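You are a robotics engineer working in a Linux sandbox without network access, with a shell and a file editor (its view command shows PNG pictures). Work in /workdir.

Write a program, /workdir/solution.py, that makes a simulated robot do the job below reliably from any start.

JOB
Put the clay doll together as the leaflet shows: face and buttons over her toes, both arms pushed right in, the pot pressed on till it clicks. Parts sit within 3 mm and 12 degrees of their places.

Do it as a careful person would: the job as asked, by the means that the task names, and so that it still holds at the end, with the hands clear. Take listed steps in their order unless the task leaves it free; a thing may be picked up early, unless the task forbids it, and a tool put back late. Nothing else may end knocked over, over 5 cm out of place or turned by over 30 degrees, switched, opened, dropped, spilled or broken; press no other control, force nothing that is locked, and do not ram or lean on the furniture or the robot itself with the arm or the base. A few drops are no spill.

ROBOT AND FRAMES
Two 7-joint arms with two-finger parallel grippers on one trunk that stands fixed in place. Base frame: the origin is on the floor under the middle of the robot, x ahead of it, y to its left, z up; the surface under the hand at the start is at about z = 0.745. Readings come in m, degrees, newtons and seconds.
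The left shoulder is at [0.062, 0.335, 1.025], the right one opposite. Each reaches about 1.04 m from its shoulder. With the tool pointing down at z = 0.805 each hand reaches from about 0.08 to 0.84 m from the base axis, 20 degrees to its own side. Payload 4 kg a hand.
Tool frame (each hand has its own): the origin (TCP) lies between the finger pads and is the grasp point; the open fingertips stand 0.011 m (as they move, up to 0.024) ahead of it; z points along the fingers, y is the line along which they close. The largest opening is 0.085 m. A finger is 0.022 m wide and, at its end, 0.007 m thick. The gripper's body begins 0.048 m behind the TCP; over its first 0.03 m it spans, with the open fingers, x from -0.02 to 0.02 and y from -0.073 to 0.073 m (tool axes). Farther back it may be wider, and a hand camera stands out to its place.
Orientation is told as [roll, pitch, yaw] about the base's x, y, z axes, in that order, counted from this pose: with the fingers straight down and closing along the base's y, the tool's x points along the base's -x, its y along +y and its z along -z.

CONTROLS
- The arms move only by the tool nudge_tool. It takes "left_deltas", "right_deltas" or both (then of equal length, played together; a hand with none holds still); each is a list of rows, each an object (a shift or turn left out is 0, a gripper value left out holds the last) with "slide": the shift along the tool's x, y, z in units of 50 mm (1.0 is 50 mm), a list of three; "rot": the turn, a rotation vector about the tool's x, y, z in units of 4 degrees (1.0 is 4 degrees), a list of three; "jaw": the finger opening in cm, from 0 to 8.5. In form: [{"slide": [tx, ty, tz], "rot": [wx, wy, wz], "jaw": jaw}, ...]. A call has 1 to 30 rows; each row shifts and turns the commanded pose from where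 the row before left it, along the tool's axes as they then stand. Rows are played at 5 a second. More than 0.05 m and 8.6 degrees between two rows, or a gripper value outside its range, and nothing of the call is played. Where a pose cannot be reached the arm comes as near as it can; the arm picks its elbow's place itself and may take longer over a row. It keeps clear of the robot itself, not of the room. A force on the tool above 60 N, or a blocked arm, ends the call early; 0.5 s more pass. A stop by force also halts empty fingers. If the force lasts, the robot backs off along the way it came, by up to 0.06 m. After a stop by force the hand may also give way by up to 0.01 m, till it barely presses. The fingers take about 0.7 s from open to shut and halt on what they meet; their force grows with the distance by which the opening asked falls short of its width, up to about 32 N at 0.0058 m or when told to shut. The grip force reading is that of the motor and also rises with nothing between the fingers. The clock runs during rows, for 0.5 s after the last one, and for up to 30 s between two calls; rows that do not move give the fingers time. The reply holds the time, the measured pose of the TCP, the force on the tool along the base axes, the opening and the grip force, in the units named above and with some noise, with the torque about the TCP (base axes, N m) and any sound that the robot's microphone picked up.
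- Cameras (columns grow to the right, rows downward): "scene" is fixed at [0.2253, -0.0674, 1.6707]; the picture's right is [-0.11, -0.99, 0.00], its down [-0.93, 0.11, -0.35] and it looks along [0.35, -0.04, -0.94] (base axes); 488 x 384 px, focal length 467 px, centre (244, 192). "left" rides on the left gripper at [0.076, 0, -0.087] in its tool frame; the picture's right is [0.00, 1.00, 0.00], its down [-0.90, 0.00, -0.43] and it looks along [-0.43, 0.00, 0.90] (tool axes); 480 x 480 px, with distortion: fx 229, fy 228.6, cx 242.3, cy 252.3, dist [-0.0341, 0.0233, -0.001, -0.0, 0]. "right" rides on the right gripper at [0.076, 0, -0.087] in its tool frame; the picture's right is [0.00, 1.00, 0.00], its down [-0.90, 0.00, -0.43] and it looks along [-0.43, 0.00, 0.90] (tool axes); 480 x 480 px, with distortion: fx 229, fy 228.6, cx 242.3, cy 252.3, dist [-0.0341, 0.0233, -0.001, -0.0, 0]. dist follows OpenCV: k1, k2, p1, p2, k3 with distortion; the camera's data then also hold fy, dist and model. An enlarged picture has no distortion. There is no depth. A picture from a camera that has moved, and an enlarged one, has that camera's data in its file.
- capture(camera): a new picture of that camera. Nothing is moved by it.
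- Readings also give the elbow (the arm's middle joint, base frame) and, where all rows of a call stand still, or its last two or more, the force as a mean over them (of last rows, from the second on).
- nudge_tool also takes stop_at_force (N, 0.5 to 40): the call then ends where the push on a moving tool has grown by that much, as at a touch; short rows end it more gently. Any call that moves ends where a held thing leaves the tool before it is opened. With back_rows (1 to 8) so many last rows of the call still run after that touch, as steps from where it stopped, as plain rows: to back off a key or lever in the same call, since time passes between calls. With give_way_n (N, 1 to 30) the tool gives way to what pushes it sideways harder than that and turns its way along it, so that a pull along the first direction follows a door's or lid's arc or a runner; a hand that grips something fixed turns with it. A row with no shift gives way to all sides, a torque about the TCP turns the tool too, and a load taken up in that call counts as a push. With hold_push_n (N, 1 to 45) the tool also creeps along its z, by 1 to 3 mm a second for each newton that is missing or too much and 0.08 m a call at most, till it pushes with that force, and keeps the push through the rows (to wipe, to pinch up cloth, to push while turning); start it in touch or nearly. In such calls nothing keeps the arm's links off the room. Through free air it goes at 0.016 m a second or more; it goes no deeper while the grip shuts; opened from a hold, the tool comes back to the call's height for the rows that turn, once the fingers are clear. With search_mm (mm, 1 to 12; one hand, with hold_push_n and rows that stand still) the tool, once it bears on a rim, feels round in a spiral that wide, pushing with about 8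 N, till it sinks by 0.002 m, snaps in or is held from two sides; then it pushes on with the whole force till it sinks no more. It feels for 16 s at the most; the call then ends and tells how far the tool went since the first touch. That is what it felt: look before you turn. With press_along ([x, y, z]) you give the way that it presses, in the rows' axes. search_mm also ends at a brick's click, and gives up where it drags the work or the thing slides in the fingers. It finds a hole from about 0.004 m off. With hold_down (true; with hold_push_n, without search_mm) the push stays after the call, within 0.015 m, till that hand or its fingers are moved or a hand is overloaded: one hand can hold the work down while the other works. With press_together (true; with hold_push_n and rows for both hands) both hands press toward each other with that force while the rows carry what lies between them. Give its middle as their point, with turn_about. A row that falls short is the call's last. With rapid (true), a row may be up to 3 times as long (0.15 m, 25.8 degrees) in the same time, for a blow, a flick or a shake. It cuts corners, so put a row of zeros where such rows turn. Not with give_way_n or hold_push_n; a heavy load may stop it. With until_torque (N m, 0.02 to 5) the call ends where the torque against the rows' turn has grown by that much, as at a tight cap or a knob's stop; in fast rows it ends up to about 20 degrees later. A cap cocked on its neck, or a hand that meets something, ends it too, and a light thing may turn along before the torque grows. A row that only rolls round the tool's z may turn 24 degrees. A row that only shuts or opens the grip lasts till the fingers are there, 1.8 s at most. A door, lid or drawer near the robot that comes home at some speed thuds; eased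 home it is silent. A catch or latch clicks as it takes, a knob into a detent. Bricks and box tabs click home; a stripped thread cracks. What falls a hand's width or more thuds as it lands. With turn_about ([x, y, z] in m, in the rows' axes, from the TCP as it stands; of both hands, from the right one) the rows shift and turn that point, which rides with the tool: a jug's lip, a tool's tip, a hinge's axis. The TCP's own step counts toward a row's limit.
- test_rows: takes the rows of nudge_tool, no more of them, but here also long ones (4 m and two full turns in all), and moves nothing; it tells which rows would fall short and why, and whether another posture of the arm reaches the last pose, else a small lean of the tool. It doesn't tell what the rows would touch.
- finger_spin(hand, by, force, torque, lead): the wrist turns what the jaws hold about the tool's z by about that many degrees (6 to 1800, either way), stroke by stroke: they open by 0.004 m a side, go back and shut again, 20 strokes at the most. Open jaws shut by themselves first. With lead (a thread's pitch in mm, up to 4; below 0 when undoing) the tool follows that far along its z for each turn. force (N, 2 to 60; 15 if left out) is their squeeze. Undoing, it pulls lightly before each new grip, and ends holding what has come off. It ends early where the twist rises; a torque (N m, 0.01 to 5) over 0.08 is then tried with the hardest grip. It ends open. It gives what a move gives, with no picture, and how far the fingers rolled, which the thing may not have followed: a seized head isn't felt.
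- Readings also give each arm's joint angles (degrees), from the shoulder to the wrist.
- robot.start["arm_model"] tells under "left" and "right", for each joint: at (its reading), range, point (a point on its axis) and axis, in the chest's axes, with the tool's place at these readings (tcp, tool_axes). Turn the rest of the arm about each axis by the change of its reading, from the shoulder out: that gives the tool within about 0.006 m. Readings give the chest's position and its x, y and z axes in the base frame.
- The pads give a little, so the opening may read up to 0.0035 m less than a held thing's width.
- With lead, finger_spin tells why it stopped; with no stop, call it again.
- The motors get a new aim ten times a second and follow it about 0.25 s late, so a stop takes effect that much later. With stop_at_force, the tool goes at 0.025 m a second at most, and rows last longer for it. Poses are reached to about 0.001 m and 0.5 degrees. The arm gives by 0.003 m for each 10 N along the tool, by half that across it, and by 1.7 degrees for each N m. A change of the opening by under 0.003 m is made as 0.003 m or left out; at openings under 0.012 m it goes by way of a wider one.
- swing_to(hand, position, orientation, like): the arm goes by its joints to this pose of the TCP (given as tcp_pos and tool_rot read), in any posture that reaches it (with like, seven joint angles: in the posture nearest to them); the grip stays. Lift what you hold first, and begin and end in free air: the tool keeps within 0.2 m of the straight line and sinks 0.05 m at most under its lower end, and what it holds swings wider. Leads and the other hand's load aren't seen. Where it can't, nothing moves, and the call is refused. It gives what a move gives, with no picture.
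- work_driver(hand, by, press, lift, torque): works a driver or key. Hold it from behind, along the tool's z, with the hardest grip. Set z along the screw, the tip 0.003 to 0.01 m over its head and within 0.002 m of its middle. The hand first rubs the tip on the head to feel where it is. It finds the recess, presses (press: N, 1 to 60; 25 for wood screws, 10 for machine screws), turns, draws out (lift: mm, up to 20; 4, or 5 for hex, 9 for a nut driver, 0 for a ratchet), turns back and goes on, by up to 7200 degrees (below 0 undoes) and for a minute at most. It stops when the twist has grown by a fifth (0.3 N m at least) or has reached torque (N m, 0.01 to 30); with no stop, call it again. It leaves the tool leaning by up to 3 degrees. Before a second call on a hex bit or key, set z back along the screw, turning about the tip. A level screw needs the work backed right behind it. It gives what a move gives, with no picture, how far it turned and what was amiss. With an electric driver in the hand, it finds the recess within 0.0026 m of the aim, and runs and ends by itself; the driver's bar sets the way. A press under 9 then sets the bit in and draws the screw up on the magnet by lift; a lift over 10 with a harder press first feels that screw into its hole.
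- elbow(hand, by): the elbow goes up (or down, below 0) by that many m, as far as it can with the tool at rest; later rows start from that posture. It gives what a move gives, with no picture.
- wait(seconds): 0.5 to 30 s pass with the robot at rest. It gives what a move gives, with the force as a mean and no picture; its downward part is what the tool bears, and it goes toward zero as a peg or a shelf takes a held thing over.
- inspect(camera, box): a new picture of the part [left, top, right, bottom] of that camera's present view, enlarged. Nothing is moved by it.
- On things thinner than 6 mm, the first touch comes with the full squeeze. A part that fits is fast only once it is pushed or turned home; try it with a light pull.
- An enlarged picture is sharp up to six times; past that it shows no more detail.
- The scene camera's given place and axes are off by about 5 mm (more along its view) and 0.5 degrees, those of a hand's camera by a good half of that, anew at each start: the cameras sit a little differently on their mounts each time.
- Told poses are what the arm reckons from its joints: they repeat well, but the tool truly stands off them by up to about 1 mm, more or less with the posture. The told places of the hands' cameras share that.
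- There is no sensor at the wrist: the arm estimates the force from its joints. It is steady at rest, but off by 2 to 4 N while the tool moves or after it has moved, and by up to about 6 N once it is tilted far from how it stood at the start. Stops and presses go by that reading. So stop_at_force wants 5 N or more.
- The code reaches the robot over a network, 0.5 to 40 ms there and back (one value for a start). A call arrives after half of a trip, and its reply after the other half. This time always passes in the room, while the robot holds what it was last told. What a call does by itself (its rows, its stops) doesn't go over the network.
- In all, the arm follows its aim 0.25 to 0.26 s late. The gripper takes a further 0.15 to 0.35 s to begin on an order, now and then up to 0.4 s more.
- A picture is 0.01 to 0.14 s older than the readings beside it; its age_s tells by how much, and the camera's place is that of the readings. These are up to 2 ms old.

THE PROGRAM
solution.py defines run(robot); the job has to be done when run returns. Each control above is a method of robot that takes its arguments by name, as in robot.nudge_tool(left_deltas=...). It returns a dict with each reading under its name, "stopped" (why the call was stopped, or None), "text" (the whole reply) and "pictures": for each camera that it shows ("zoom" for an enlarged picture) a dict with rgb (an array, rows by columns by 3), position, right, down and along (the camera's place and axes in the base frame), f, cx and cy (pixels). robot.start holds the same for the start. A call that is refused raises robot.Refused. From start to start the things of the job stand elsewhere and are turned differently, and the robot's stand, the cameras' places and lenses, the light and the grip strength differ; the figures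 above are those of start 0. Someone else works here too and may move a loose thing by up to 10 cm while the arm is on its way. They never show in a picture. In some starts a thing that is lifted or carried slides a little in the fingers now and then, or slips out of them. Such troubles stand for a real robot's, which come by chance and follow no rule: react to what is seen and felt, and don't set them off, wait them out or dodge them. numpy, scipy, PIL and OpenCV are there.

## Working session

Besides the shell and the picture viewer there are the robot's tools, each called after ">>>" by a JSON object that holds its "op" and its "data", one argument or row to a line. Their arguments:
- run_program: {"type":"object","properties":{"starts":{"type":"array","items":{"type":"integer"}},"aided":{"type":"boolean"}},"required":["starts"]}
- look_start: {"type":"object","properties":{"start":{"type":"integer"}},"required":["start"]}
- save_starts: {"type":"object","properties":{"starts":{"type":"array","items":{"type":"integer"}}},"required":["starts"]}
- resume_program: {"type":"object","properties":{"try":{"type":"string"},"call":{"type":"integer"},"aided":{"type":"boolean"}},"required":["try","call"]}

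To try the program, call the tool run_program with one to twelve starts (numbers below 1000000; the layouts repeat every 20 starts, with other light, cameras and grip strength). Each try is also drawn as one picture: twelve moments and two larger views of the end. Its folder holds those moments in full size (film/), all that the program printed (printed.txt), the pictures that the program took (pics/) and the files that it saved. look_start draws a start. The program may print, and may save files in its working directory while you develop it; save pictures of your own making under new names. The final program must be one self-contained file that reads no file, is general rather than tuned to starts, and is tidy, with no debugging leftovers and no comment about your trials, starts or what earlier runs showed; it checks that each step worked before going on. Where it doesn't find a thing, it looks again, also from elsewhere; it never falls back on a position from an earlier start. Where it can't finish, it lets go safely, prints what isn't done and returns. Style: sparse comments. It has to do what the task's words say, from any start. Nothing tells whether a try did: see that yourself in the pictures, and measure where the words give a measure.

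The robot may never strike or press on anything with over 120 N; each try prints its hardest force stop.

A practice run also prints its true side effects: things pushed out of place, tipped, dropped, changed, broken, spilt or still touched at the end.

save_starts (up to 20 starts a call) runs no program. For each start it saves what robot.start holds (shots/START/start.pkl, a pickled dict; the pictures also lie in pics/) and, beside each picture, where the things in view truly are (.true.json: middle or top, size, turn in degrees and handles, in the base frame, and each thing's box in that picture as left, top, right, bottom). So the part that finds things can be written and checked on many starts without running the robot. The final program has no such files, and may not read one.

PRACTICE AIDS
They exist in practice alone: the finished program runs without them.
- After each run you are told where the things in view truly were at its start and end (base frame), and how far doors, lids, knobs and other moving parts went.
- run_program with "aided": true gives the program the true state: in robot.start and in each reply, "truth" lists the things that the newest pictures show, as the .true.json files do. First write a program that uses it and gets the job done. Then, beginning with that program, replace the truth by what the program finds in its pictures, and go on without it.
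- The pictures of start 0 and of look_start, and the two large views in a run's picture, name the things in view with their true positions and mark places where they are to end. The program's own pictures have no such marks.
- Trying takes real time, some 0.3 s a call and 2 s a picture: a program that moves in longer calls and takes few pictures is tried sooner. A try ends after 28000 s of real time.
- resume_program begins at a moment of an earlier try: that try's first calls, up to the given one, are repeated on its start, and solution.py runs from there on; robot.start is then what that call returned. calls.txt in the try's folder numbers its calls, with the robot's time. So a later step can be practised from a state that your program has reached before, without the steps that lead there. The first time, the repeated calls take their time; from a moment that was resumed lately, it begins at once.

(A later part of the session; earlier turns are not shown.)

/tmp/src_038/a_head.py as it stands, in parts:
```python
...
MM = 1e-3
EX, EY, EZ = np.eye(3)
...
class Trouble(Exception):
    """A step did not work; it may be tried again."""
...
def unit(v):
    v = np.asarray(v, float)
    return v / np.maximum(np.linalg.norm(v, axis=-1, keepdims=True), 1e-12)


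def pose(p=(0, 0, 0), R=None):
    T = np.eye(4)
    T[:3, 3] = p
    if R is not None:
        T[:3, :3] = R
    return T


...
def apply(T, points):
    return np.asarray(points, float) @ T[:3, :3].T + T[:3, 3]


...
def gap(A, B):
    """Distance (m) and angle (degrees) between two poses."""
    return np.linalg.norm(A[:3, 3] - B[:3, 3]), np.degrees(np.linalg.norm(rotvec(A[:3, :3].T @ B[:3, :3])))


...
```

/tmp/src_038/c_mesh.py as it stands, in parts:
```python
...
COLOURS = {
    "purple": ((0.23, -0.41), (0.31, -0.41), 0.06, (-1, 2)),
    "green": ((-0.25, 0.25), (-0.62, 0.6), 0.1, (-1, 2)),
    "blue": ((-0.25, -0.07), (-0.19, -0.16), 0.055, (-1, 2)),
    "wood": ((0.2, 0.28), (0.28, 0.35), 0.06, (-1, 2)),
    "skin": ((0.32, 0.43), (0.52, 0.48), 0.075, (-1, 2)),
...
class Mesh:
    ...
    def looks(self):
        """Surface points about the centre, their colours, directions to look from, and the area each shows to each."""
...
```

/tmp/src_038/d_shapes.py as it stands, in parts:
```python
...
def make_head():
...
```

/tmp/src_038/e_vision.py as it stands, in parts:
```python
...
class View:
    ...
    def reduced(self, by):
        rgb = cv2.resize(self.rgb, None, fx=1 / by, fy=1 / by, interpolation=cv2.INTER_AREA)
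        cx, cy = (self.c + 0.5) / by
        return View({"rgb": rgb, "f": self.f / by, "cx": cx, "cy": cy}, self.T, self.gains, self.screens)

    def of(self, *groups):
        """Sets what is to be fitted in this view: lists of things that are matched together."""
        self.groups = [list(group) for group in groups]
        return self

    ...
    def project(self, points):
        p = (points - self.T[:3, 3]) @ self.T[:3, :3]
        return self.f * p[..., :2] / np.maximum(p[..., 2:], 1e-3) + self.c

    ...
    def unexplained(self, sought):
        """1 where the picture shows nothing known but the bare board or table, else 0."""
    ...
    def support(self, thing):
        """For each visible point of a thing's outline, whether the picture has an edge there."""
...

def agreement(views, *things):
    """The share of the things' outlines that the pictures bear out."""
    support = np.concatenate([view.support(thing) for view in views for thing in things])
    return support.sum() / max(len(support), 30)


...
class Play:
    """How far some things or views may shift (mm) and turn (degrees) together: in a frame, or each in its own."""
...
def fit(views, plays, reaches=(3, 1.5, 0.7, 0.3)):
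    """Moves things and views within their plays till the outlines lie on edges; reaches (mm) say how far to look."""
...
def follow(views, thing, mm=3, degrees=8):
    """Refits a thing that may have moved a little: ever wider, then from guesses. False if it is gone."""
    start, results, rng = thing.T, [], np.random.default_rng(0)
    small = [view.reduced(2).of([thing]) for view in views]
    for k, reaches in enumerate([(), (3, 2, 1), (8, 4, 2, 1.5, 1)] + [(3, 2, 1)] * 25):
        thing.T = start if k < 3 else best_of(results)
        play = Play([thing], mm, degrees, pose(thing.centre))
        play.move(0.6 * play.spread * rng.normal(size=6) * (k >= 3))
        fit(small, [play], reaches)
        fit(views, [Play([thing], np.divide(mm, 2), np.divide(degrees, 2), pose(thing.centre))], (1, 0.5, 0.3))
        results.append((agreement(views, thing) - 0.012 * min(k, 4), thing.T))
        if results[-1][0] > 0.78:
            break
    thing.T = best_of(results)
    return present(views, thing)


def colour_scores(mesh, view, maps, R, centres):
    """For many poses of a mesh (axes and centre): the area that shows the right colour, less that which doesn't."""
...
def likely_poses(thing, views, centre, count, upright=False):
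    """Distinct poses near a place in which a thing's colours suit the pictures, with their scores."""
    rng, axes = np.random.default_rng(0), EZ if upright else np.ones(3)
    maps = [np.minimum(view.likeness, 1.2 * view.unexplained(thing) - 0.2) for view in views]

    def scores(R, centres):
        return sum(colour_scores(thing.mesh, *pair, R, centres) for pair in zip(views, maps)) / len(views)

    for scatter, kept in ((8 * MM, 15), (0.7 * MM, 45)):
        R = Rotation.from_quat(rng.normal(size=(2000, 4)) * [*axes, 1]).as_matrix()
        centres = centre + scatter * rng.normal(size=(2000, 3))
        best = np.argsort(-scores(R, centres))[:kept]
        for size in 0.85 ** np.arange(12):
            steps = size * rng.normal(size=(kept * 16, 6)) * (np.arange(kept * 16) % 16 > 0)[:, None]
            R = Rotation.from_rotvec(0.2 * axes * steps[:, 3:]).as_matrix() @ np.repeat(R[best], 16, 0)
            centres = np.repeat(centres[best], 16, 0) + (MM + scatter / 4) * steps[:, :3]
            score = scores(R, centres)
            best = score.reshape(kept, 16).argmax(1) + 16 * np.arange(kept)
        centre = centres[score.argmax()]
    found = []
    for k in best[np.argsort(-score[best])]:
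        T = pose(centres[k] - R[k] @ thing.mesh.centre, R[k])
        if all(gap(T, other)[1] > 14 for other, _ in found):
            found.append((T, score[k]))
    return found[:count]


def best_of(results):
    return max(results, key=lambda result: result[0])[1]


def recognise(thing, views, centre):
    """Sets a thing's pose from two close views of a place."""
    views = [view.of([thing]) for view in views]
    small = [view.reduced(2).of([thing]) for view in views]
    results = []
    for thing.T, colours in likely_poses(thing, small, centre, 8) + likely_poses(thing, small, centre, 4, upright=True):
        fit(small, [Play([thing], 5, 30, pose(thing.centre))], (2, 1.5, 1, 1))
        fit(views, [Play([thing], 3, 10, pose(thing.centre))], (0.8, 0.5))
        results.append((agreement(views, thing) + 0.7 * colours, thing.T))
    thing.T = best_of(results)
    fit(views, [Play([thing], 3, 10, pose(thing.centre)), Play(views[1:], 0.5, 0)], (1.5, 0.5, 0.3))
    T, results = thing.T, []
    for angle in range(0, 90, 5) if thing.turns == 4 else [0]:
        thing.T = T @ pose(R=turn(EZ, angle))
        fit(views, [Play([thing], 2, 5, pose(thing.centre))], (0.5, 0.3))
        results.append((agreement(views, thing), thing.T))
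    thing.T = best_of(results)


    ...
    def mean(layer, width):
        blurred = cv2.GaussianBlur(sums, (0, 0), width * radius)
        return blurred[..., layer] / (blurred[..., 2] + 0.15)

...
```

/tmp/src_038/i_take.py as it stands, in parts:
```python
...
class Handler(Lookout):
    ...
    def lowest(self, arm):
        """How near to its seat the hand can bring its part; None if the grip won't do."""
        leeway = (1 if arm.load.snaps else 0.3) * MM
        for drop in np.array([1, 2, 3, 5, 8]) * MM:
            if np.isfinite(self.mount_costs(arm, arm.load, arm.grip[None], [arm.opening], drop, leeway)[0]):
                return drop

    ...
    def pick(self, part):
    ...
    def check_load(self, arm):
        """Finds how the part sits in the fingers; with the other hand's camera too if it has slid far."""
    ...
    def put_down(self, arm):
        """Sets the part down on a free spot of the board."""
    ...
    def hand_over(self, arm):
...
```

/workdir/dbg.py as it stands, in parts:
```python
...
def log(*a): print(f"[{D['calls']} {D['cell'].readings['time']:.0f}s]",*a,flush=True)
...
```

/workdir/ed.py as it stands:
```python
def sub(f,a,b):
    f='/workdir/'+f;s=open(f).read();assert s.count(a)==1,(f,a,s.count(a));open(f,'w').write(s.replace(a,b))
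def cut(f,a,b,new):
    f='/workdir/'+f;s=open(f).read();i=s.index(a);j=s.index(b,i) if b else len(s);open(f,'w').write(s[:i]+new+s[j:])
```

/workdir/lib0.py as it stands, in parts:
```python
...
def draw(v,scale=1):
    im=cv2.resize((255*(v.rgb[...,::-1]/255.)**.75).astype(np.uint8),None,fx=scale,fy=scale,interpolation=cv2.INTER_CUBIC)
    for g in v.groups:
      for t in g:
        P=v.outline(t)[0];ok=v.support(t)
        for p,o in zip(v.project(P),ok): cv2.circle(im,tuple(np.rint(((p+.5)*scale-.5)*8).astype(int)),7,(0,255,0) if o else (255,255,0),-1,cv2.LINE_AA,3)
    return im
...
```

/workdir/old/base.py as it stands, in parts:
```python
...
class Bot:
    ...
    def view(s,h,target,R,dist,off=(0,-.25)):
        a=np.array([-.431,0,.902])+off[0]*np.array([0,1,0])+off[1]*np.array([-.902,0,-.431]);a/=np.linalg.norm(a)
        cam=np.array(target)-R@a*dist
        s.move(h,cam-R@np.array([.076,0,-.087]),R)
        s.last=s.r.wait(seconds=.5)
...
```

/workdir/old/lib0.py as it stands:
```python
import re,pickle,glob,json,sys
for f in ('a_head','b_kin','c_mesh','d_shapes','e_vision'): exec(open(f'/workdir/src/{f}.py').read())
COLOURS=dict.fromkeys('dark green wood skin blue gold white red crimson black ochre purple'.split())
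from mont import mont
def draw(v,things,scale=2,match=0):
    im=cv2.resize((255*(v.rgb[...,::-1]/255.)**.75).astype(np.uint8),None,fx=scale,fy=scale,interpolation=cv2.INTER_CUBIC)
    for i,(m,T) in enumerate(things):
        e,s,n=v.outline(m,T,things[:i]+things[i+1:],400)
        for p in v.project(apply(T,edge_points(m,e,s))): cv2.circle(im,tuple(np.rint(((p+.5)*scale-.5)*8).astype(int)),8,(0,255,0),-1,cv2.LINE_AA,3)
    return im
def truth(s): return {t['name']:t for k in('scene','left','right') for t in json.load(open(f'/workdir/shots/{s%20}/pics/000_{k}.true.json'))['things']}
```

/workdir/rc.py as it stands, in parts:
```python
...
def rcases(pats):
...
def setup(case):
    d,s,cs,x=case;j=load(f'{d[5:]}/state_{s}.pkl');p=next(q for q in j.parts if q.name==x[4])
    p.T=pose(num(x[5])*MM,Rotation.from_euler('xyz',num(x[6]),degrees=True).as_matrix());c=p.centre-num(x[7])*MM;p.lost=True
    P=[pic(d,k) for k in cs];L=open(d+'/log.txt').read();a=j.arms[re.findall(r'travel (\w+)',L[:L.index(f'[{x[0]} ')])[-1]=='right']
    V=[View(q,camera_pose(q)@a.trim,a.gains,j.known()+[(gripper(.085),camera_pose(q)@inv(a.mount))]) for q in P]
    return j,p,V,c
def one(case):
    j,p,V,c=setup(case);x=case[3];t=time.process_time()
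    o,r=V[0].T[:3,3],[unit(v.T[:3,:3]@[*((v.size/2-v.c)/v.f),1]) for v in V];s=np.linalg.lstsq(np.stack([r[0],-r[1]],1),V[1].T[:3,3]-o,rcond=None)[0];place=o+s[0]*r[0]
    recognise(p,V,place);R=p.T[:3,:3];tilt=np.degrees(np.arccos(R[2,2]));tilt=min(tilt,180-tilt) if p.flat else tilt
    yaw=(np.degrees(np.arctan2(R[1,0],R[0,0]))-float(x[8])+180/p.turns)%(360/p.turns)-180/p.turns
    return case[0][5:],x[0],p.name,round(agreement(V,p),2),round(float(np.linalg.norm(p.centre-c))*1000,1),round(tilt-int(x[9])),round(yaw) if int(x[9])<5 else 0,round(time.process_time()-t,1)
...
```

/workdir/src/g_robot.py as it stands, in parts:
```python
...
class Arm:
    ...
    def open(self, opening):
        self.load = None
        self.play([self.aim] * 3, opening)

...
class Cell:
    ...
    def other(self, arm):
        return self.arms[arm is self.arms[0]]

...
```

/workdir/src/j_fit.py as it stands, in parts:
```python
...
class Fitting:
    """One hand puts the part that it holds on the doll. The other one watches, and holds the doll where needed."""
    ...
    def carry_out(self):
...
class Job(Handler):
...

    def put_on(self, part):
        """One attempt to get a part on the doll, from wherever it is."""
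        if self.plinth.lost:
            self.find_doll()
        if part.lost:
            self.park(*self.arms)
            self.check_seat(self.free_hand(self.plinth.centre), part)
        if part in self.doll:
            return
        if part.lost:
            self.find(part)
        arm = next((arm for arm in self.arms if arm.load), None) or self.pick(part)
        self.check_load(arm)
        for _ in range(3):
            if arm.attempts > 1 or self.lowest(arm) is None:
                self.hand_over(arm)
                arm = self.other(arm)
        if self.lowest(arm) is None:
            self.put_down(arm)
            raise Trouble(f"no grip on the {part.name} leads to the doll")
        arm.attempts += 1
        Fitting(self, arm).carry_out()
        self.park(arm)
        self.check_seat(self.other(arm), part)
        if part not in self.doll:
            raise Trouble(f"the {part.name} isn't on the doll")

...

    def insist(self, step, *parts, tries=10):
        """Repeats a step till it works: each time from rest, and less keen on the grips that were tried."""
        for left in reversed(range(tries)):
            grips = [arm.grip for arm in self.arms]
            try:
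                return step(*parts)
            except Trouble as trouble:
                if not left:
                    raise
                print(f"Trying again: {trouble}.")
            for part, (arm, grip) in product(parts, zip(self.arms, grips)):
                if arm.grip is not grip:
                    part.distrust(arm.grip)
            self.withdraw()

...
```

```bash
cd /workdir; ./tb 039_start36 12 60 1 'travel'
```

```text
[481 724s] present 0.77 0.90 necklace [473.3 -137.67 858.13] [-0. -0.03 1.92] d[0.3 -0.67 -0.37] yaw 92.0 tilt 0
[481 724s] SEAT necklace True [0.21 0.46 0.47]
[481 724s] === SAVED necklace
[481 724s] GRASP head right az 177 tilt 5 axis [0.71 -0.71 -0.] centre in tool [-0.36 3.43 16.23]
[487 740s] present 0.50 0.59 head [458.37 -283.63 773.63] [-93.56 48.57 40.02] d[5.31 -0.08 -3.71] yaw -36.0 tilt 137
[489 744s] present 0.47 0.58 head [458.06 -283.95 773.6] [-93.57 48.57 40.] d[5.01 -0.4 -3.74] yaw -36.0 tilt 137
[494 751s] shut 0.036 [-2.4 0. 0.]
[497 754s] present 0.46 0.63 head [455.33 -285.02 801.68] [-102.37 50.01 27.18] d[4.04 -1.1 -3.38] yaw -38.0 tilt 135
[497 754s] >>> HAND_OVER
[502 769s] present 0.51 0.65 head [490.61 -82.15 865.3] [-45.61 62.11 13.91] d[0.09 -4.29 -8.43] yaw 235.0 tilt 141
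[502 769s] GRASP head left az -105 tilt 66 axis [-0.71 -0.71 -0.] centre in tool [3.36 -3.43 13.53]
[505 777s] ABSENT 0.31 0.56 head [493.53 -82.05 871.36] [-46.73 61.72 14.3] d[2.65 -2.96 -2.39] yaw 236.0 tilt 142
[507 780s] TROUBLE in grasp : the head isn't where it was
[513 792s] present 0.56 0.64 head [448.06 -418.27 1022.85] [-77.03 47.98 -0.19] d[2.2 -4.73 -6.2] yaw 249.0 tilt 129
[513 792s] >>> HAND_OVER
[516 802s] present 0.52 0.58 head [497.11 -78.85 926.28] [-6.32 26.53 63.39] d[1.76 1.61 -6.77] yaw 242.0 tilt 106
[516 802s] GRASP head left az -85 tilt 45 axis [-0.6 -0.72 0.34] centre in tool [3.72 -2.93 11.75]
[519 810s] ABSENT 0.32 0.55 head [498.09 -78.57 928.79] [-6.37 26.42 63.32] d[2.74 2.88 -4.24] yaw 242.0 tilt 106
[521 813s] TROUBLE in grasp : the head isn't where it was
[525 823s] present 0.52 0.65 head [447.12 -418.62 1022.22] [-78.01 46.08 -3.15] d[2.93 -5.34 -5.83] yaw 249.0 tilt 129
[525 823s] >>> HAND_OVER
[530 838s] present 0.45 0.66 head [496.21 -83.91 868.81] [-62.84 56.69 16.39] d[1.72 -3.81 -6.98] yaw 254.0 tilt 137
[530 838s] GRASP head left az -86 tilt 70 axis [0.5 0.87 0.] centre in tool [-9.61 2.43 18.19]
[534 852s] ABSENT 0.43 0.41 head [502.03 -83.09 874.36] [-66.04 57.51 13.21] d[7.68 -3.04 -2.03] yaw 254.0 tilt 137
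[536 855s] TROUBLE in grasp : the head isn't where it was
[543 873s] present 0.53 0.66 head [448.41 -419.73 1025.04] [-87.99 43.44 -6.3] d[3.19 -5.28 -4.86] yaw 252.0 tilt 130
[543 873s] >>> HAND_OVER
[548 888s] present 0.51 0.54 head [491.29 -82.79 869.72] [10.35 76.08 67.87] d[-2.33 -2.83 -7.97] yaw 231.0 tilt 156
[548 888s] GRASP head left az -91 tilt 71 axis [-0.6 -0.72 0.34] centre in tool [3.83 -2.93 13.35]
[551 896s] ABSENT 0.36 0.49 head [495.9 -80.97 874.17] [12.76 72.96 72.96] d[1.56 -0.55 -2.61] yaw 231.0 tilt 156
[553 900s] TROUBLE in grasp : the head isn't where it was
[557 912s] present 0.58 0.64 head [448.38 -419.43 1025.64] [-88.84 42.91 -7.42] d[2.33 -5.06 -5.41] yaw 252.0 tilt 130
[557 912s] >>> HAND_OVER
[562 927s] present 0.52 0.59 head [494.87 -84. 868.22] [6.99 71.05 80.2] d[-1.1 -3.07 -7.89] yaw 252.0 tilt 151
[562 927s] GRASP head left az -107 tilt 71 axis [-0.5 -0.87 -0.] centre in tool [9.7 -2.43 17.31]
[565 935s] ABSENT 0.35 0.50 head [498.67 -82.6 873.49] [4.09 68.7 79.12] d[2.17 -1.59 -1.88] yaw 252.0 tilt 151
[567 938s] TROUBLE in grasp : the head isn't where it was
[571 950s] present 0.54 0.64 head [450.18 -420.24 1026.4] [-92.02 45.12 -4.14] d[2.4 -5.51 -4.46] yaw 252.0 tilt 130
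[571 950s] >>> HAND_OVER
[574 962s] present 0.55 0.52 head [491.67 -83.28 867.88] [46.78 61.55 107.04] d[-4.16 -1.65 -6.84] yaw 229.0 tilt 149
[574 962s] GRASP head left az -93 tilt 57 axis [-0.6 -0.72 0.34] centre in tool [3.83 -2.93 13.35]
[577 970s] present 0.39 0.55 head [495.45 -81.92 871.47] [39.63 58.61 104.04] d[-1.36 0.01 -1.86] yaw 229.0 tilt 149
[579 974s] ABSENT 0.30 0.58 head [494.24 -82.67 871.38] [40.71 60.75 102.23] d[-1.81 -1.02 -2.56] yaw 229.0 tilt 149
[581 978s] TROUBLE in grasp : the head isn't where it was
[585 989s] present 0.54 0.61 head [450.35 -419.36 1027.64] [-97.37 41.29 -5.51] d[3.17 -4.79 -5.21] yaw 252.0 tilt 130
[585 989s] >>> HAND_OVER
[588 1002s] present 0.47 0.57 head [494.83 -84.21 872.] [-51.28 78.92 21.5] d[-1.45 -3.71 -7.72] yaw 238.0 tilt 161
[588 1002s] GRASP head left az -81 tilt 56 axis [-0.5 -0.87 -0.] centre in tool [-2.1 -2.43 19.79]
[591 1010s] ABSENT 0.30 0.55 head [497.25 -84.15 876.14] [-47.18 78.84 25.43] d[0.98 -3.62 -3.38] yaw 238.0 tilt 161
[593 1014s] TROUBLE in grasp : the head isn't where it was
[597 1025s] present 0.53 0.61 head [450.01 -420.29 1026.93] [-95.76 41.68 -6.24] d[3.33 -5.75 -4.57] yaw 252.0 tilt 130
[597 1025s] >>> HAND_OVER
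[602 1040s] present 0.51 0.54 head [496.15 -84.16 868.11] [0.07 69.11 77.87] d[-1.13 -2.94 -7.37] yaw 254.0 tilt 150
[602 1040s] GRASP head left az -93 tilt 61 axis [-0.71 -0.71 -0.] centre in tool [-2.14 -3.43 18.03]
[605 1048s] ABSENT 0.36 0.55 head [498.37 -84.46 873.19] [-1.03 69.92 76.85] d[1.08 -3.22 -2.53] yaw 254.0 tilt 150
[607 1051s] TROUBLE in grasp : the head isn't where it was
[613 1064s] present 0.51 0.63 head [447.89 -420.39 1023.95] [-82.8 47.09 -4.92] d[2.18 -6. -6.15] yaw 252.0 tilt 130
[613 1064s] >>> HAND_OVER
[616 1076s] present 0.51 0.55 head [497.25 -79.09 926.98] [-4.45 24.66 67.69] d[1.39 3.03 -7.65] yaw 243.0 tilt 106
[616 1076s] GRASP head left az -83 tilt 42 axis [-0.6 -0.72 0.34] centre in tool [3.72 -2.93 11.75]
[619 1083s] ABSENT 0.36 0.55 head [497.34 -79.63 929.9] [-3.51 26.5 68.73] d[1.69 2.85 -4.09] yaw 243.0 tilt 106
[621 1087s] TROUBLE in grasp : the head isn't where it was
[625 1097s] present 0.57 0.65 head [447.93 -423.19 1025.5] [-95.13 41.79 -10.24] d[2.51 -5.99 -4.87] yaw 254.0 tilt 131
[625 1097s] >>> HAND_OVER
[628 1109s] present 0.56 0.58 head [492.3 -83.44 867.9] [48.45 60.23 107.15] d[-4.14 -1.04 -6.72] yaw 233.0 tilt 145
[628 1109s] GRASP head left az -114 tilt 49 axis [0.71 0.71 0.] centre in tool [2.36 3.43 18.71]
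[631 1116s] present 0.41 0.57 head [498.24 -84.66 870.18] [48.66 60.67 109.54] d[1.2 -1.93 -4.55] yaw 233.0 tilt 145
[633 1119s] ABSENT 0.37 0.49 head [495.89 -83.58 869.56] [46.8 59.11 105.74] d[-0.57 -1.2 -4.63] yaw 233.0 tilt 145
[635 1123s] TROUBLE in grasp : the head isn't where it was
Not done: head, pad, pot, raised arm, lowered arm (the head isn't where it was).
[637 1131s] >>> PUT_DOWN
```

```bash
cd /workdir; grep -h -m3 -E "(present|ABSENT).* head " runs/03[4678]_start36/log.txt | cut -c1-150; ls runs/039_start36 | grep head | head -8; R=runs/039_start36; python3 - <<'E'
import cv2,glob,numpy as np
a=cv2.imread('/workdir/runs/038_start36/d0065_014_head.jpg')
f=sorted(glob.glob('/workdir/runs/039_start36/d*head.jpg'))
b=np.hstack([cv2.imread(f[1]),cv2.imread(f[4])])
cv2.imwrite('/tmp/a.png',np.vstack([a,b]))
E
cat rc.py fo.py
```

```text
[55 81s] ABSENT 0.05 0.16 head [ 422.74 -255.26  763.24] [-0.    0.   -0.08] TRUE d[-16.41  13.73   7.24] yaw -37.0 tilt 137
[65 98s] present 0.62 0.73 head [ 440.97 -281.21  784.56] [136.66  -2.91 145.59] TRUE d[-0.95  0.51 -0.54] yaw -37.0 tilt 137
[372 591s] present 0.72 0.69 head [ 440.23 -282.25  784.69] [136.43  -2.75 145.4 ] TRUE d[-1.6  -0.52 -0.39] yaw -36.0 tilt 137
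[55 81s] ABSENT 0.03 0.16 head [ 422.64 -255.25  763.49] [-0.    0.   -0.11] TRUE d[-16.5   13.74   7.49] yaw -37.0 tilt 137
[65 98s] present 0.72 0.72 head [ 441.1  -281.47  785.23] [136.85  -2.78 145.42] TRUE d[-0.79  0.19  0.08] yaw -37.0 tilt 137
[360 545s] present 0.70 0.69 head [ 440.01 -282.29  784.79] [136.79  -2.52 145.22] TRUE d[-1.78 -0.65 -0.37] yaw -36.0 tilt 137
[55 81s] ABSENT 0.03 0.16 head [ 422.61 -255.19  763.48] [-0.   0.  -0.1] TRUE d[-16.54  13.8    7.48] yaw -37.0 tilt 137
[65 99s] present 0.63 0.76 head [ 440.91 -281.32  784.88] [136.89  -2.89 145.23] TRUE d[-0.96  0.35 -0.27] yaw -37.0 tilt 137
[369 556s] present 0.72 0.66 head [ 440.54 -282.43  785.46] [137.09  -2.45 145.63] TRUE d[-1.37 -0.84  0.23] yaw -36.0 tilt 137
[55 80s] ABSENT 0.05 0.16 head [ 422.65 -255.18  763.52] [-0.    0.   -0.11] TRUE d[-16.49  13.81   7.52] yaw -37.0 tilt 137
[65 97s] present 0.54 0.73 head [ 458.98 -283.24  772.9 ] [-92.98  48.42  44.07] TRUE d[ 5.02 -0.26 -4.31] yaw -37.0 tilt 137
d0487_049_head.jpg
d0489_050_head.jpg
d0497_051_head.jpg
d0502_052_head.jpg
d0505_053_head.jpg
d0513_054_head.jpg
d0516_055_head.jpg
d0519_056_head.jpg
exec(open('fo.py').read())
def rcases(pats):
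  for d in sorted(sum((glob.glob('runs/'+p) for p in pats),[])):
    try: L=open(d+'/log.txt').read()
    except: continue
    m=re.search(r"\[(\d+) \d+s\] === SAVED survey",L)
    if not m: continue
    I=[int(l.split()[0]) for l in open(d+'/calls.txt') if 'inspect' in l];on=0
    for l in L.split('\n'):
        if 'sightings' in l: on=1
        if 'GRASP' in l or 'SAVED' in l or 'TROUBLE in find' in l: on=0
        x=re.search(r'\[(\d+) \d+s\] (present|ABSENT) (\S+) (\S+) ([a-z ]+) \[(.*?)\] \[(.*?)\] TRUE d\[(.*?)\] yaw (\S+) tilt (\d+)',l)
        if not(x and on) or np.linalg.norm(num(x[8]))>40: continue
        yield d,m[1],[c for c in I if c<=int(x[1])][-2:],x.groups()
def setup(case):
    d,s,cs,x=case;j=load(f'{d[5:]}/state_{s}.pkl');p=next(q for q in j.parts if q.name==x[4])
    p.T=pose(num(x[5])*MM,Rotation.from_euler('xyz',num(x[6]),degrees=True).as_matrix());c=p.centre-num(x[7])*MM;p.lost=True
    P=[pic(d,k) for k in cs];L=open(d+'/log.txt').read();a=j.arms[re.findall(r'travel (\w+)',L[:L.index(f'[{x[0]} ')])[-1]=='right']
    V=[View(q,camera_pose(q)@a.trim,a.gains,j.known()+[(gripper(.085),camera_pose(q)@inv(a.mount))]) for q in P]
    return j,p,V,c
def one(case):
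    j,p,V,c=setup(case);x=case[3];t=time.process_time()
    o,r=V[0].T[:3,3],[unit(v.T[:3,:3]@[*((v.size/2-v.c)/v.f),1]) for v in V];s=np.linalg.lstsq(np.stack([r[0],-r[1]],1),V[1].T[:3,3]-o,rcond=None)[0];place=o+s[0]*r[0]
    recognise(p,V,place);R=p.T[:3,:3];tilt=np.degrees(np.arccos(R[2,2]));tilt=min(tilt,180-tilt) if p.flat else tilt
    yaw=(np.degrees(np.arctan2(R[1,0],R[0,0]))-float(x[8])+180/p.turns)%(360/p.turns)-180/p.turns
    return case[0][5:],x[0],p.name,round(agreement(V,p),2),round(float(np.linalg.norm(p.centre-c))*1000,1),round(tilt-int(x[9])),round(yaw) if int(x[9])<5 else 0,round(time.process_time()-t,1)
def test(pats,all=0):
    from multiprocessing import Pool
    with Pool(8) as P: R=P.map(one,list(rcases(pats)))
    bad=[r for r in R if r[4]>4 or abs(r[5])>6 or abs(r[6])>8]
    for r in R if all else bad: print(*r)
    print(len(bad),'bad of',len(R),'cpu',np.mean([r[-1] for r in R]))
exec(open('lib0.py').read())
def num(s): return np.array(s.split(),float)
def pic(d,n):
    I=[int(l.split()[0]) for l in open(d+'/calls.txt') if 'inspect' in l];Z=sorted(int(f.split('/')[-1].split('_')[0]) for f in glob.glob(d+'/pics/*_zoom.json'));assert len(I)==len(Z),(len(I),len(Z));n=Z[I.index(n)]
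    p=json.load(open(f'{d}/pics/{n:03d}_zoom.json'));p['rgb']=cv2.imread(f'{d}/pics/{n:03d}_zoom.png')[...,::-1];return p
def cases(name,before):
  for d in sorted(glob.glob('runs/029_start*')+glob.glob('runs/03*_start*')):
    L=open(d+'/log.txt').read();m=re.search(r"\[(\d+) \d+s\] === SAVED "+before,L)
    if not m: continue
    L=L[m.end():];g=re.search('GRASP '+name+r' (\w+)',L);w=re.search(r'shut ([\d.]+)',L)
    if not g or 'REL' not in L: continue
    P=re.findall(r"\[(\d+) \d+s\] \w+ ([\d.]+) [\d.]+ "+name+r" \[(.*?)\] \[(.*?)\] TRUE d\[(.*?)\] yaw (\S+) tilt (\d+)",L[:L.index('REL')])
    if len(P)!=5: continue
    T=lambda x:pose(num(x[2])*MM,Rotation.from_euler('xyz',num(x[3]),degrees=True).as_matrix())
    j=load(d[5:]+f'/state_{m[1]}.pkl');a=j.arms[g[1]=='right'];h=j.other(a);p=next(q for q in j.parts if q.name==name)
    c0,c1=int(P[2][0]),int(P[3][0]);p0,p1,p2=pic(d,c0),pic(d,c1-1),pic(d,c1)
    tool=camera_pose(p1)@inv(a.mount);p.T=camera_pose(p1)@inv(camera_pose(p0))@T(P[2])
    scr=j.known()+[(gripper(float(w[1])),tool)]
    views=[View(q,camera_pose(q)@x.trim,x.gains,scr).of(j.doll) for q,x in ((p1,a),(p2,h))]
    fit(views,[Play(views[1:],1.5,0),*j.doll_plays()],(4,2,1,.5))
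    yield d,p,[v.of([p]) for v in views],P[3],float(w[1])
```

View /tmp/a.png

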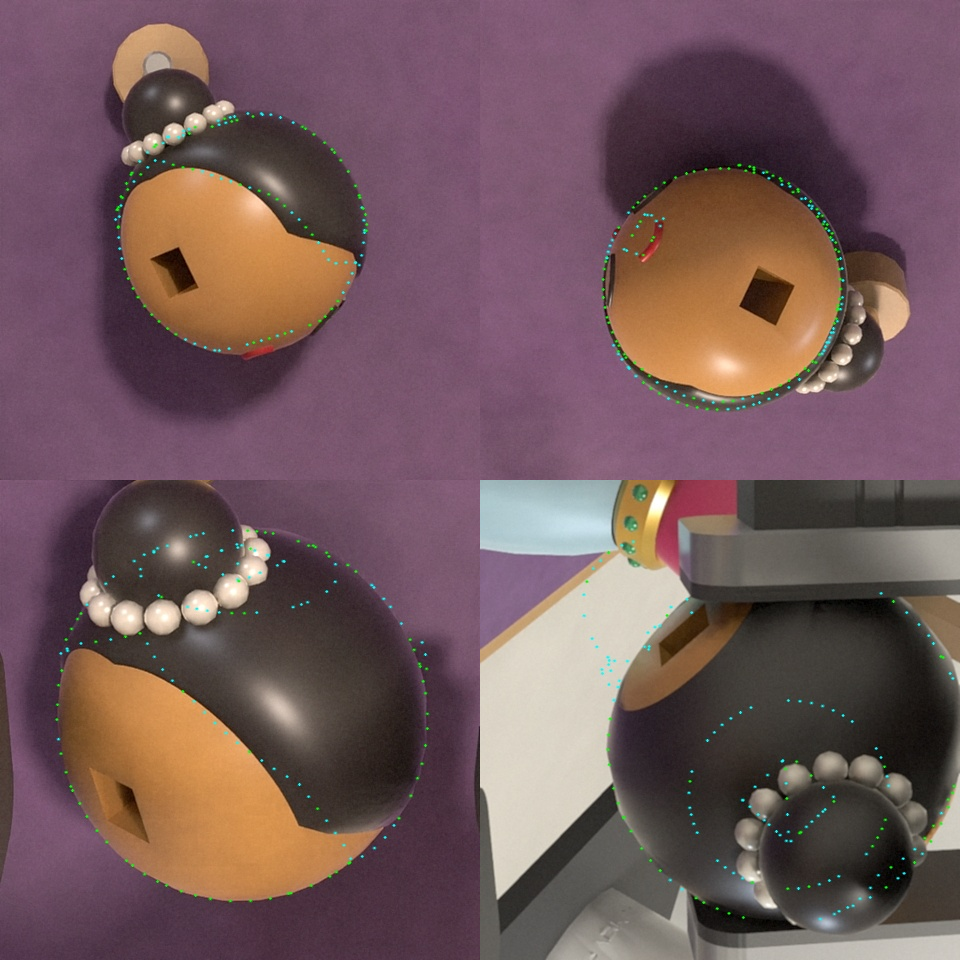

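```bash
cd /workdir; grep -n "def make_head" -A28 src/d_shapes.py; grep -n "def looks" -A16 src/c_mesh.py; cat > t.py <<'E'
exec(open('rc.py').read())
case=list(rcases(['038_start36']))[0]
j,p,V,c=setup(case)
Tt=pose(np.array([441,-281.3,784.9])*MM,Rotation.from_euler('xyz',[136.8,-2.8,145.4],degrees=True).as_matrix())
o,r=V[0].T[:3,3],[unit(v.T[:3,:3]@[*((v.size/2-v.c)/v.f),1]) for v in V];s=np.linalg.lstsq(np.stack([r[0],-r[1]],1),V[1].T[:3,3]-o,rcond=None)[0];place=o+s[0]*r[0]
V=[v.of([p]) for v in V];small=[v.reduced(2).of([p]) for v in V]
maps = [np.minimum(view.likeness, 1.2 * view.unexplained(p) - 0.2) for view in small]
def sc(T): return sum(colour_scores(p.mesh,*pair,T[None,:3,:3],apply(T,p.mesh.centre)[None]) for pair in zip(small,maps))[0]/2
for p.T,col in likely_poses(p,small,place,20)+[(Tt,sc(Tt))]:
    g=gap(p.T,Tt)[1]
    fit(small, [Play([p], 5, 30, pose(p.centre))], (2, 1.5, 1, 1));fit(V, [Play([p], 3, 10, pose(p.centre))], (0.8, 0.5))
    print(f'{g:.0f} col {col:.2f} -> {gap(p.T,Tt)[1]:.0f} agree {agreement(V,p):.2f} col {sc(p.T):.2f} n {sum(len(v.support(p)) for v in V)}')
E
./py t.py
```

```text
48:def make_head():
49-    flat = np.arccos(17 / 19.25)
50-    a = np.linspace(np.pi - flat, flat, 15)
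51-    girth = 19.05 * np.sin(a) - 0.6 * (a < 0.9)
52-    skull = lathe([(-HOLE, 34), (-HOLE, 0), *zip(girth, 17 + 19.25 * np.cos(a)), (-HOLE, 34)])
53-    ring = lathe([(1, 0)], 48)[0]
54-    hairline = np.interp(np.degrees(np.arccos(-ring[:, 0])), [0, 30, 60, 82.5, 105, 180], [42, 57, 79, 116, 119, 135])
55-    a = np.radians(np.linspace(hairline, 30.3, 12))[..., None]
56-    hair = 19.8 * np.sin(a) * ring + (16.7 + 19.1 * np.cos(a)) * EZ
57-    pearls = [(ball([19.1, 0, 14] + 8.2 * turn(EX, 22.5 * k) @ EY, 1.4, 8), "white") for k in range(16)]
58-    return Mesh((skull, ["dark"] + ["skin"] * 16), (hair, "black"), (ball((21.5, 0, 14), 7.35, 20), "black"), *pearls)
59-
60-
61-def make_pot():
62-    belly = smooth([(7.9, 0), (13.4, 5), (14.85, 11), (13.15, 17), (8.85, 21.35)], 11)
63-    profile = [(0, 8), (2.4, 8), (2.4, 0), *belly, (10.65, 25), (8.35, 25), (0, 25)]
64-    return Mesh((lathe(profile), ["dark"] * 2 + ["ochre"] * 13 + ["skin"]))
65-
66-
67-def make_arm(side, knots, bangle):
68-    line, fine = smooth(knots, 14), smooth(knots, 201)
69-    along = turn(EX, -90 * side).T
70-    sleeve = lathe([(0, 0), (5.1, 0), (6.5, 2.5), (6.9, 6), (6.05, 9), (3.5, 12), (0, 12.8)], 24) @ along
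71-    peg = lathe([(0, -10), (-1.6, -10), (-2.5, -9), (-2.5, 0)], 4) @ along
72-    return Mesh((sleeve, "crimson"), (peg, "wood"), (tube(line, np.linspace(4.3, 3.65, 14)), "skin"),
73-                (tube(fine[list(bangle)], [4.4, 4.4]), "gold"), (ball(line[-1], 4.4, 16), "skin"))
74-
75-
76-def make_board():
64:    def looks(self):
65-        """Surface points about the centre, their colours, directions to look from, and the area each shows to each."""
66-        points, faces = self.scatter(700)
67-        sides = directions(120)
68-        shown = np.maximum(0, sides @ self.normals[faces].T) * self.areas.sum() / len(points)
69-        for row, side in zip(shown, sides):
70-            row[row > 0] *= ~self.hides(self.centre + 0.2 * side, points[row > 0], 0.1 * MM)
71-        outer = shown.any(0)
72-        return points[outer] - self.centre, self.colours[faces[outer]], sides, shown[:, outer]
73-
74-    def hides(self, eye, points, slack=0.5 * MM):
75-        """Which of the points this mesh hides from the eye."""
76-        rays = points - eye
77-        hidden = np.linalg.norm(np.cross(unit(rays), self.centre - eye), axis=1) < self.radius
78-        if hidden.any():
79-            quads = self.quads[((eye - self.middles) * self.normals).sum(1) > 0]
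80-            corners = self.vertices[np.vstack([quads[:, :3], quads[:, [0, 2, 3]]])] - eye
177 col 0.56 -> 176 agree 0.49 col 0.49 n 288
163 col 0.55 -> 171 agree 0.49 col 0.49 n 274
73 col 0.54 -> 77 agree 0.45 col 0.52 n 292
105 col 0.54 -> 96 agree 0.44 col 0.46 n 298
134 col 0.53 -> 137 agree 0.47 col 0.48 n 300
143 col 0.52 -> 145 agree 0.45 col 0.42 n 300
160 col 0.49 -> 160 agree 0.41 col 0.48 n 399
63 col 0.49 -> 66 agree 0.42 col 0.49 n 274
86 col 0.47 -> 85 agree 0.45 col 0.48 n 290
59 col 0.45 -> 50 agree 0.39 col 0.42 n 314
155 col 0.43 -> 149 agree 0.39 col 0.40 n 353
30 col 0.39 -> 30 agree 0.37 col 0.37 n 360
129 col 0.34 -> 122 agree 0.38 col 0.24 n 352
83 col 0.29 -> 93 agree 0.43 col 0.20 n 380
0 col 0.49 -> 3 agree 0.50 col 0.56 n 384
```

```bash
cd /workdir; grep -n "COLOURS = " -A18 src/*.py | cut -d- -f3- | cut -c1-130; grep -n "def make_board" -A14 src/d_shapes.py; sed -i '/^for p.T,col in/,$d' t.py; cp t.py t0.py; cat >> t.py <<'E'
n=list(COLOURS)
p.T=Tt;fit(V,[Play([p],3,10,pose(p.centre)),Play(V[1:],1,0)],(2,1,.5,.3));print(agreement(V,p),gap(p.T,Tt))
rows=[np.hstack([cv2.resize(draw(v),(240,240))]+[np.dstack([((m[n.index(c)]+1)*120).clip(0,255).astype(np.uint8)]*3) for c in('skin','black','white','dark')]) for v,m in zip(V,maps)]
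cv2.imwrite('/tmp/a.png',np.vstack(rows))
E
./py t.py
```

```text
src/c_mesh.py:5:COLOURS = {
    "purple": ((0.23, -0.41), (0.31, -0.41), 0.06, (-1, 2)),
    "green": ((-0.25, 0.25), (-0.62, 0.6), 0.1, (-1, 2)),
    "blue": ((-0.25, -0.07), (-0.19, -0.16), 0.055, (-1, 2)),
    "wood": ((0.2, 0.28), (0.28, 0.35), 0.06, (-1, 2)),
    "skin": ((0.32, 0.43), (0.52, 0.48), 0.075, (-1, 2)),
    "ochre": ((0.48, 0.72), (0.52, 1.1), 0.11, (-1, 2)),
    "gold": ((-0.15, 0.2), (0.33, 0.65), 0.1, (0.2, 2)),
    "white": ((-0.05, 0.07), (0.03, 0.02), 0.06, (0.35, 2)),
    "crimson": ((0.8, -0.22), (1.3, -0.4), 0.1, (-1, 2)),
    "red": ((1.25, -0.02), (1.85, -0.04), 0.08, (-1, 2)),
    "black": ((0, 0.06), (0.12, -0.04), 0.09, (-1, 0.3)),
    "dark": ((0, 0), (1, 0), 2, (-1, 0.45)),
}
PURPLE = np.array([96, 72, 112])


class Mesh:
    """Coloured quads, built from grids of points in mm."""
76:def make_board():
77-    rings = [(125, 270, -10), (125, 270, 0), (119, 264, 0), (0, 0, 0)]
78-    slab = np.array([[(x, y, z), (-x, y, z), (-x, -y, z), (x, -y, z)] for x, y, z in rings], float)
79-    seat = lathe([(8, 0), (8, 8), (2, 8), (2, 17), (0, 17)], 20)
80-    seats = [(seat + (*spot, 0), "wood") for spot in SEATS.values()]
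81-    return Mesh((slab, ["wood", "wood", "purple"]), (block((41, -213, 0), (59, -187, 56.6)), "wood"), *seats)
82-
83-
84-def make_leaflet():
85-    """Origin: the middle of its foot."""
86-    return Mesh((block((0, -210, 0), (3, 210, 297)) @ turn(EY, 28).T + 2 * EZ, "white"))
87-
88-
89-def make_finger():
90-    """Origin: the middle of the pad's end; y points out of the grip."""
0.6752577319587629 (np.float64(0.0005476205172118595), np.float64(0.42228139831352435))
```

View /tmp/a.png

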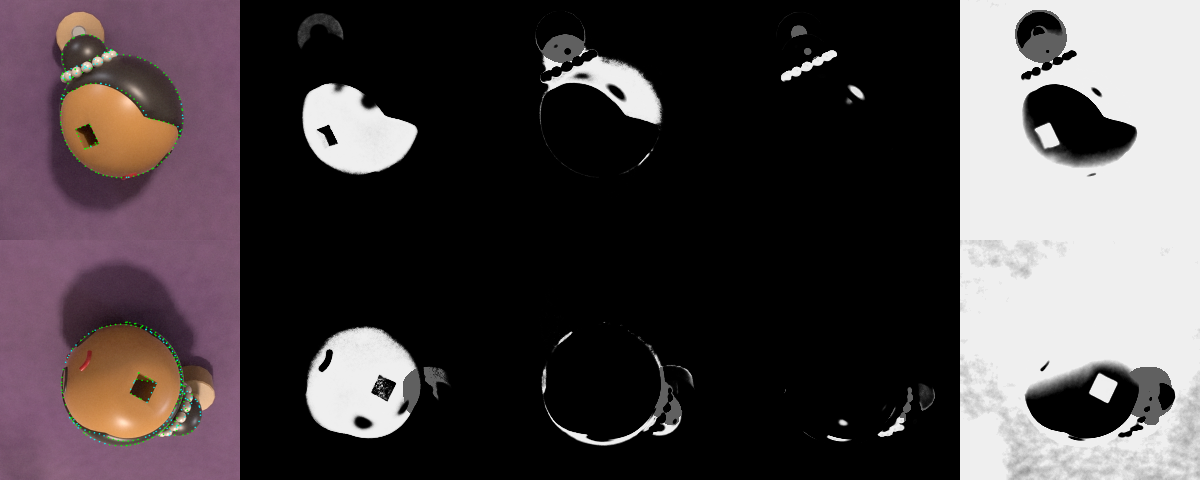

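```bash
cd /workdir; cp t0.py t.py; cat >> t.py <<'E'
recognise(p,V,place);print(agreement(V,p),gap(p.T,Tt))
b=V[1].T;fit(V,[Play([p],3,10,pose(p.centre)),Play(V[1:],1.5,0)],(2,1,.5,.3));print(agreement(V,p),gap(p.T,Tt),gap(b,V[1].T))
small=[v.reduced(2).of([p]) for v in V]
p.T=Tt;fit(V,[Play([p],3,10,pose(p.centre))],(2,1,.5,.3));Tt=p.T
for p.T,col in likely_poses(p,small,place,12)+[(Tt,sc(Tt))]:
    g=gap(p.T,Tt)[1]
    fit(small, [Play([p], 5, 30, pose(p.centre))], (2, 1.5, 1, 1));fit(V, [Play([p], 3, 10, pose(p.centre))], (0.8, 0.5))
    print(f'{g:.0f} col {col:.2f} -> {gap(p.T,Tt)[1]:.0f} agree {agreement(V,p):.2f} col {sc(p.T):.2f} n {sum(len(v.support(p)) for v in V)}',(p.centre-apply(Tt,p.mesh.centre))*1000)
print(p.mesh.centre)
E
./py t.py
```

```text
0.5748299319727891 (np.float64(0.022117734780575556), np.float64(176.85182854771338))
0.6430976430976431 (np.float64(0.022056036694874784), np.float64(176.74554336438754)) (np.float64(0.0009419549930277019), np.float64(3.0547954611163554e-11))
11 col 0.57 -> 1 agree 0.63 col 0.53 n 394 [ 0.2   0.03 -0.12]
179 col 0.56 -> 179 agree 0.63 col 0.50 n 276 [ 5.68 -0.29 -4.03]
74 col 0.55 -> 63 agree 0.47 col 0.46 n 317 [ 1.16 -0.44 -3.48]
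106 col 0.55 -> 104 agree 0.49 col 0.46 n 297 [ 3.47 -1.11 -4.68]
86 col 0.54 -> 91 agree 0.44 col 0.46 n 291 [ 3.06 -0.85 -4.51]
143 col 0.54 -> 143 agree 0.57 col 0.46 n 296 [ 4.97 -1.26 -4.55]
166 col 0.53 -> 176 agree 0.60 col 0.48 n 269 [ 5.33 -0.23 -3.91]
62 col 0.53 -> 61 agree 0.46 col 0.46 n 313 [ 2.05 -0.27 -4.05]
60 col 0.50 -> 57 agree 0.43 col 0.36 n 360 [ 1.12 -1.33 -3.58]
11 col 0.50 -> 4 agree 0.59 col 0.56 n 387 [ 0.29  0.1  -0.49]
154 col 0.47 -> 157 agree 0.47 col 0.44 n 331 [ 6.4   0.24 -3.07]
45 col 0.47 -> 41 agree 0.43 col 0.37 n 339 [ 1.2   0.02 -2.61]
0 col 0.52 -> 1 agree 0.64 col 0.53 n 393 [0.1  0.02 0.01]
[0.   0.   0.02]
```

```bash
cd /workdir; nproc; cat > rc2.py <<'E'
exec(open('rc.py').read())
_rng=np.random.default_rng
def one2(a):
    case,seed=a
    np.random.default_rng=lambda s=0:_rng(s+100*seed)
    return one(case)
def test2(pats,seeds,names=None):
    from multiprocessing import Pool
    C=[(c,s) for c in rcases(pats) for s in seeds if not names or c[3][4] in names]
    with Pool(8) as P: R=P.map(one2,C,1)
    bad=[r for r in R if r[4]>4 or abs(r[5])>6 or abs(r[6])>8]
    for r in bad: print(*r)
    print(len(bad),'bad of',len(R),'cpu',np.mean([r[-1] for r in R]))
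E
cat > t.py <<'E'
exec(open('rc2.py').read())
test2(['03[3-8]_*'],range(3),['head'])
E
time timeout 570 ./py t.py
```

```text
2
033_start16 62 head 0.61 7.3 -47 0 3.3
033_start16 62 head 0.63 7.1 -47 0 3.2
033_start16 62 head 0.62 7.3 -47 0 3.2
033_start16 361 head 0.58 7.4 -50 0 3.1
033_start16 361 head 0.54 7.7 -43 0 3.2
034_start16 62 head 0.55 7.2 -47 0 3.1
034_start36 65 head 0.57 6.6 -60 0 3.2
035_start36 65 head 0.6 6.6 -48 0 3.2
036_start36 65 head 0.56 6.7 -45 0 3.0
036_start36 65 head 0.57 7.2 -43 0 3.1
036_start67 65 head 0.35 12.1 -1 0 3.6
037_start36 65 head 0.6 6.4 -46 0 3.3
038_start36 65 head 0.57 6.9 -45 0 3.4
13 bad of 123 cpu 3.293495934959349
real	3m31.616s
user	6m33.790s
sys	0m21.171s
```

```bash
cd /workdir; cat > e.py <<'E'
from ed import *
V='src/e_vision.py'
sub(V,'''

def agreement(views, *things):''','''
    def accounted(self, thing):
        """How many of the picture's edge pixels lie on a thing's outline."""
        edges = np.argwhere(np.linalg.norm(self.grain, axis=2) > 0.1)[:, ::-1]
        outline = self.project(self.outline(thing, 1000)[0])
        return np.isfinite(cKDTree(outline).query(edges, distance_upper_bound=2)[0]).sum()


def agreement(views, *things):''')
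cut(V,'''    small = [view.reduced(2).of([thing]) for view in views]
    results = []
    for thing.T, colours''','''    T, results = thing.T, []
    for angle in range(0, 90, 5)''','''    poses = []
    for _ in range(2):
        small, results = [view.reduced(2).of([thing]) for view in views], []
        poses += likely_poses(thing, small, centre, 8) + likely_poses(thing, small, centre, 4, upright=True)
        for thing.T, colours in poses:
            fit(small, [Play([thing], 5, 30, pose(thing.centre))], (2, 1.5, 1, 1))
            fit(views, [Play([thing], 3, 10, pose(thing.centre))], (0.8, 0.5))
            edges = sum(view.accounted(thing) for view in small)
            results.append((agreement(views, thing) + 0.7 * colours + 0.5 * np.log(edges + 50), thing.T))
        thing.T = best_of(results)
        fit(views, [Play([thing], 3, 10, pose(thing.centre)), Play(views[1:], 0.5, 0)], (1.5, 0.5, 0.3))
''')
E
./py e.py; cat > t.py <<'E'
exec(open('rc2.py').read())
test2(['033_start16','034_start16','03[4-8]_start36','036_start67'],range(3),['head'])
E
time timeout 570 ./py t.py
```

```text
033_start16 62 head 0.63 7.2 -47 0 7.1
036_start36 65 head 0.64 6.5 -45 0 6.6
037_start36 65 head 0.62 6.6 -42 0 6.9
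3 bad of 27 cpu 6.903703703703704
real	1m36.215s
user	3m1.963s
sys	0m7.079s
```

```bash
cd /workdir; cat > e.py <<'E'
from ed import *
V='src/e_vision.py'
sub(V,"    rng, axes = np.random.default_rng(0), EZ if upright else np.ones(3)\n","    rng, axes, bulk = np.random.default_rng(0), EZ if upright else np.ones(3), thing.mesh.looks[0].mean(0)\n")
sub(V,"centres = centre + scatter * rng","centres = centre - R @ bulk + scatter * rng")
sub(V,"        centre = centres[score.argmax()]\n","        centre = (centres + R @ bulk)[score.argmax()]\n")
E
./py e.py; cat > t.py <<'E'
exec(open('rc2.py').read())
m=make_head();print(m.centre*1000,m.looks[0].mean(0)*1000,np.median(m.looks[0],0)*1000)
test2(['033_start16','034_start16','03[4-8]_start36','036_start67'],range(6),['head'])
E
time timeout 570 ./py t.py
```

```text
[ 4.85  0.   17.  ] [-2.49  0.08 -0.58] [-3.05  0.   -1.29]
038_start36 65 head 0.66 6.8 -45 0 6.8
1 bad of 54 cpu 6.90925925925926
real	3m12.495s
user	6m3.880s
sys	0m14.803s
```

```bash
cd /workdir; cat > e.py <<'E'
from ed import *
J='src/j_fit.py'
cut(J,'''        arm = next((arm for arm in self.arms if arm.load), None) or self.pick(part)''','''        Fitting(self, arm).carry_out()''','''        arm = self.get_hold(part)
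''')
sub(J,'''    def put_on(self, part):''','''    def get_hold(self, part):
        """Gets a part into a hand that can put it on. Where that keeps failing it changes hands, then is set down."""
        arm = next((arm for arm in self.arms if arm.load), None) or self.pick(part)
        self.check_load(arm)
        for _ in range(4):
            arm.attempts = (arm.attempts + 1) % 5
            if not arm.attempts:
                break
            if arm.attempts < 3 and self.lowest(arm) is not None:
                return arm
            self.hand_over(arm)
            arm = self.other(arm)
        self.put_down(arm)
        raise Trouble(f"no grip on the {part.name} leads to the doll")

    def put_on(self, part):''')
sub(J,"tries=10","tries=12")
E
./py e.py; cat > t.py <<'E'
exec(open('rc2.py').read())
test2(['03[3-8]_*'],[1])
E
time timeout 575 ./py t.py
```

```text
034_start36 672 pad 0.9 0.8 -179 0 8.1
035_start23 156 skirt 0.75 4.7 4 30 7.7
035_start34 235 bodice 0.63 0.3 0 180 6.8
035_start36 113 skirt 0.55 6.8 3 -33 8.5
035_start36 130 skirt 0.86 1.2 0 -30 8.3
5 bad of 120 cpu 7.5225
real	7m44.667s
user	14m35.716s
sys	0m37.070s
```

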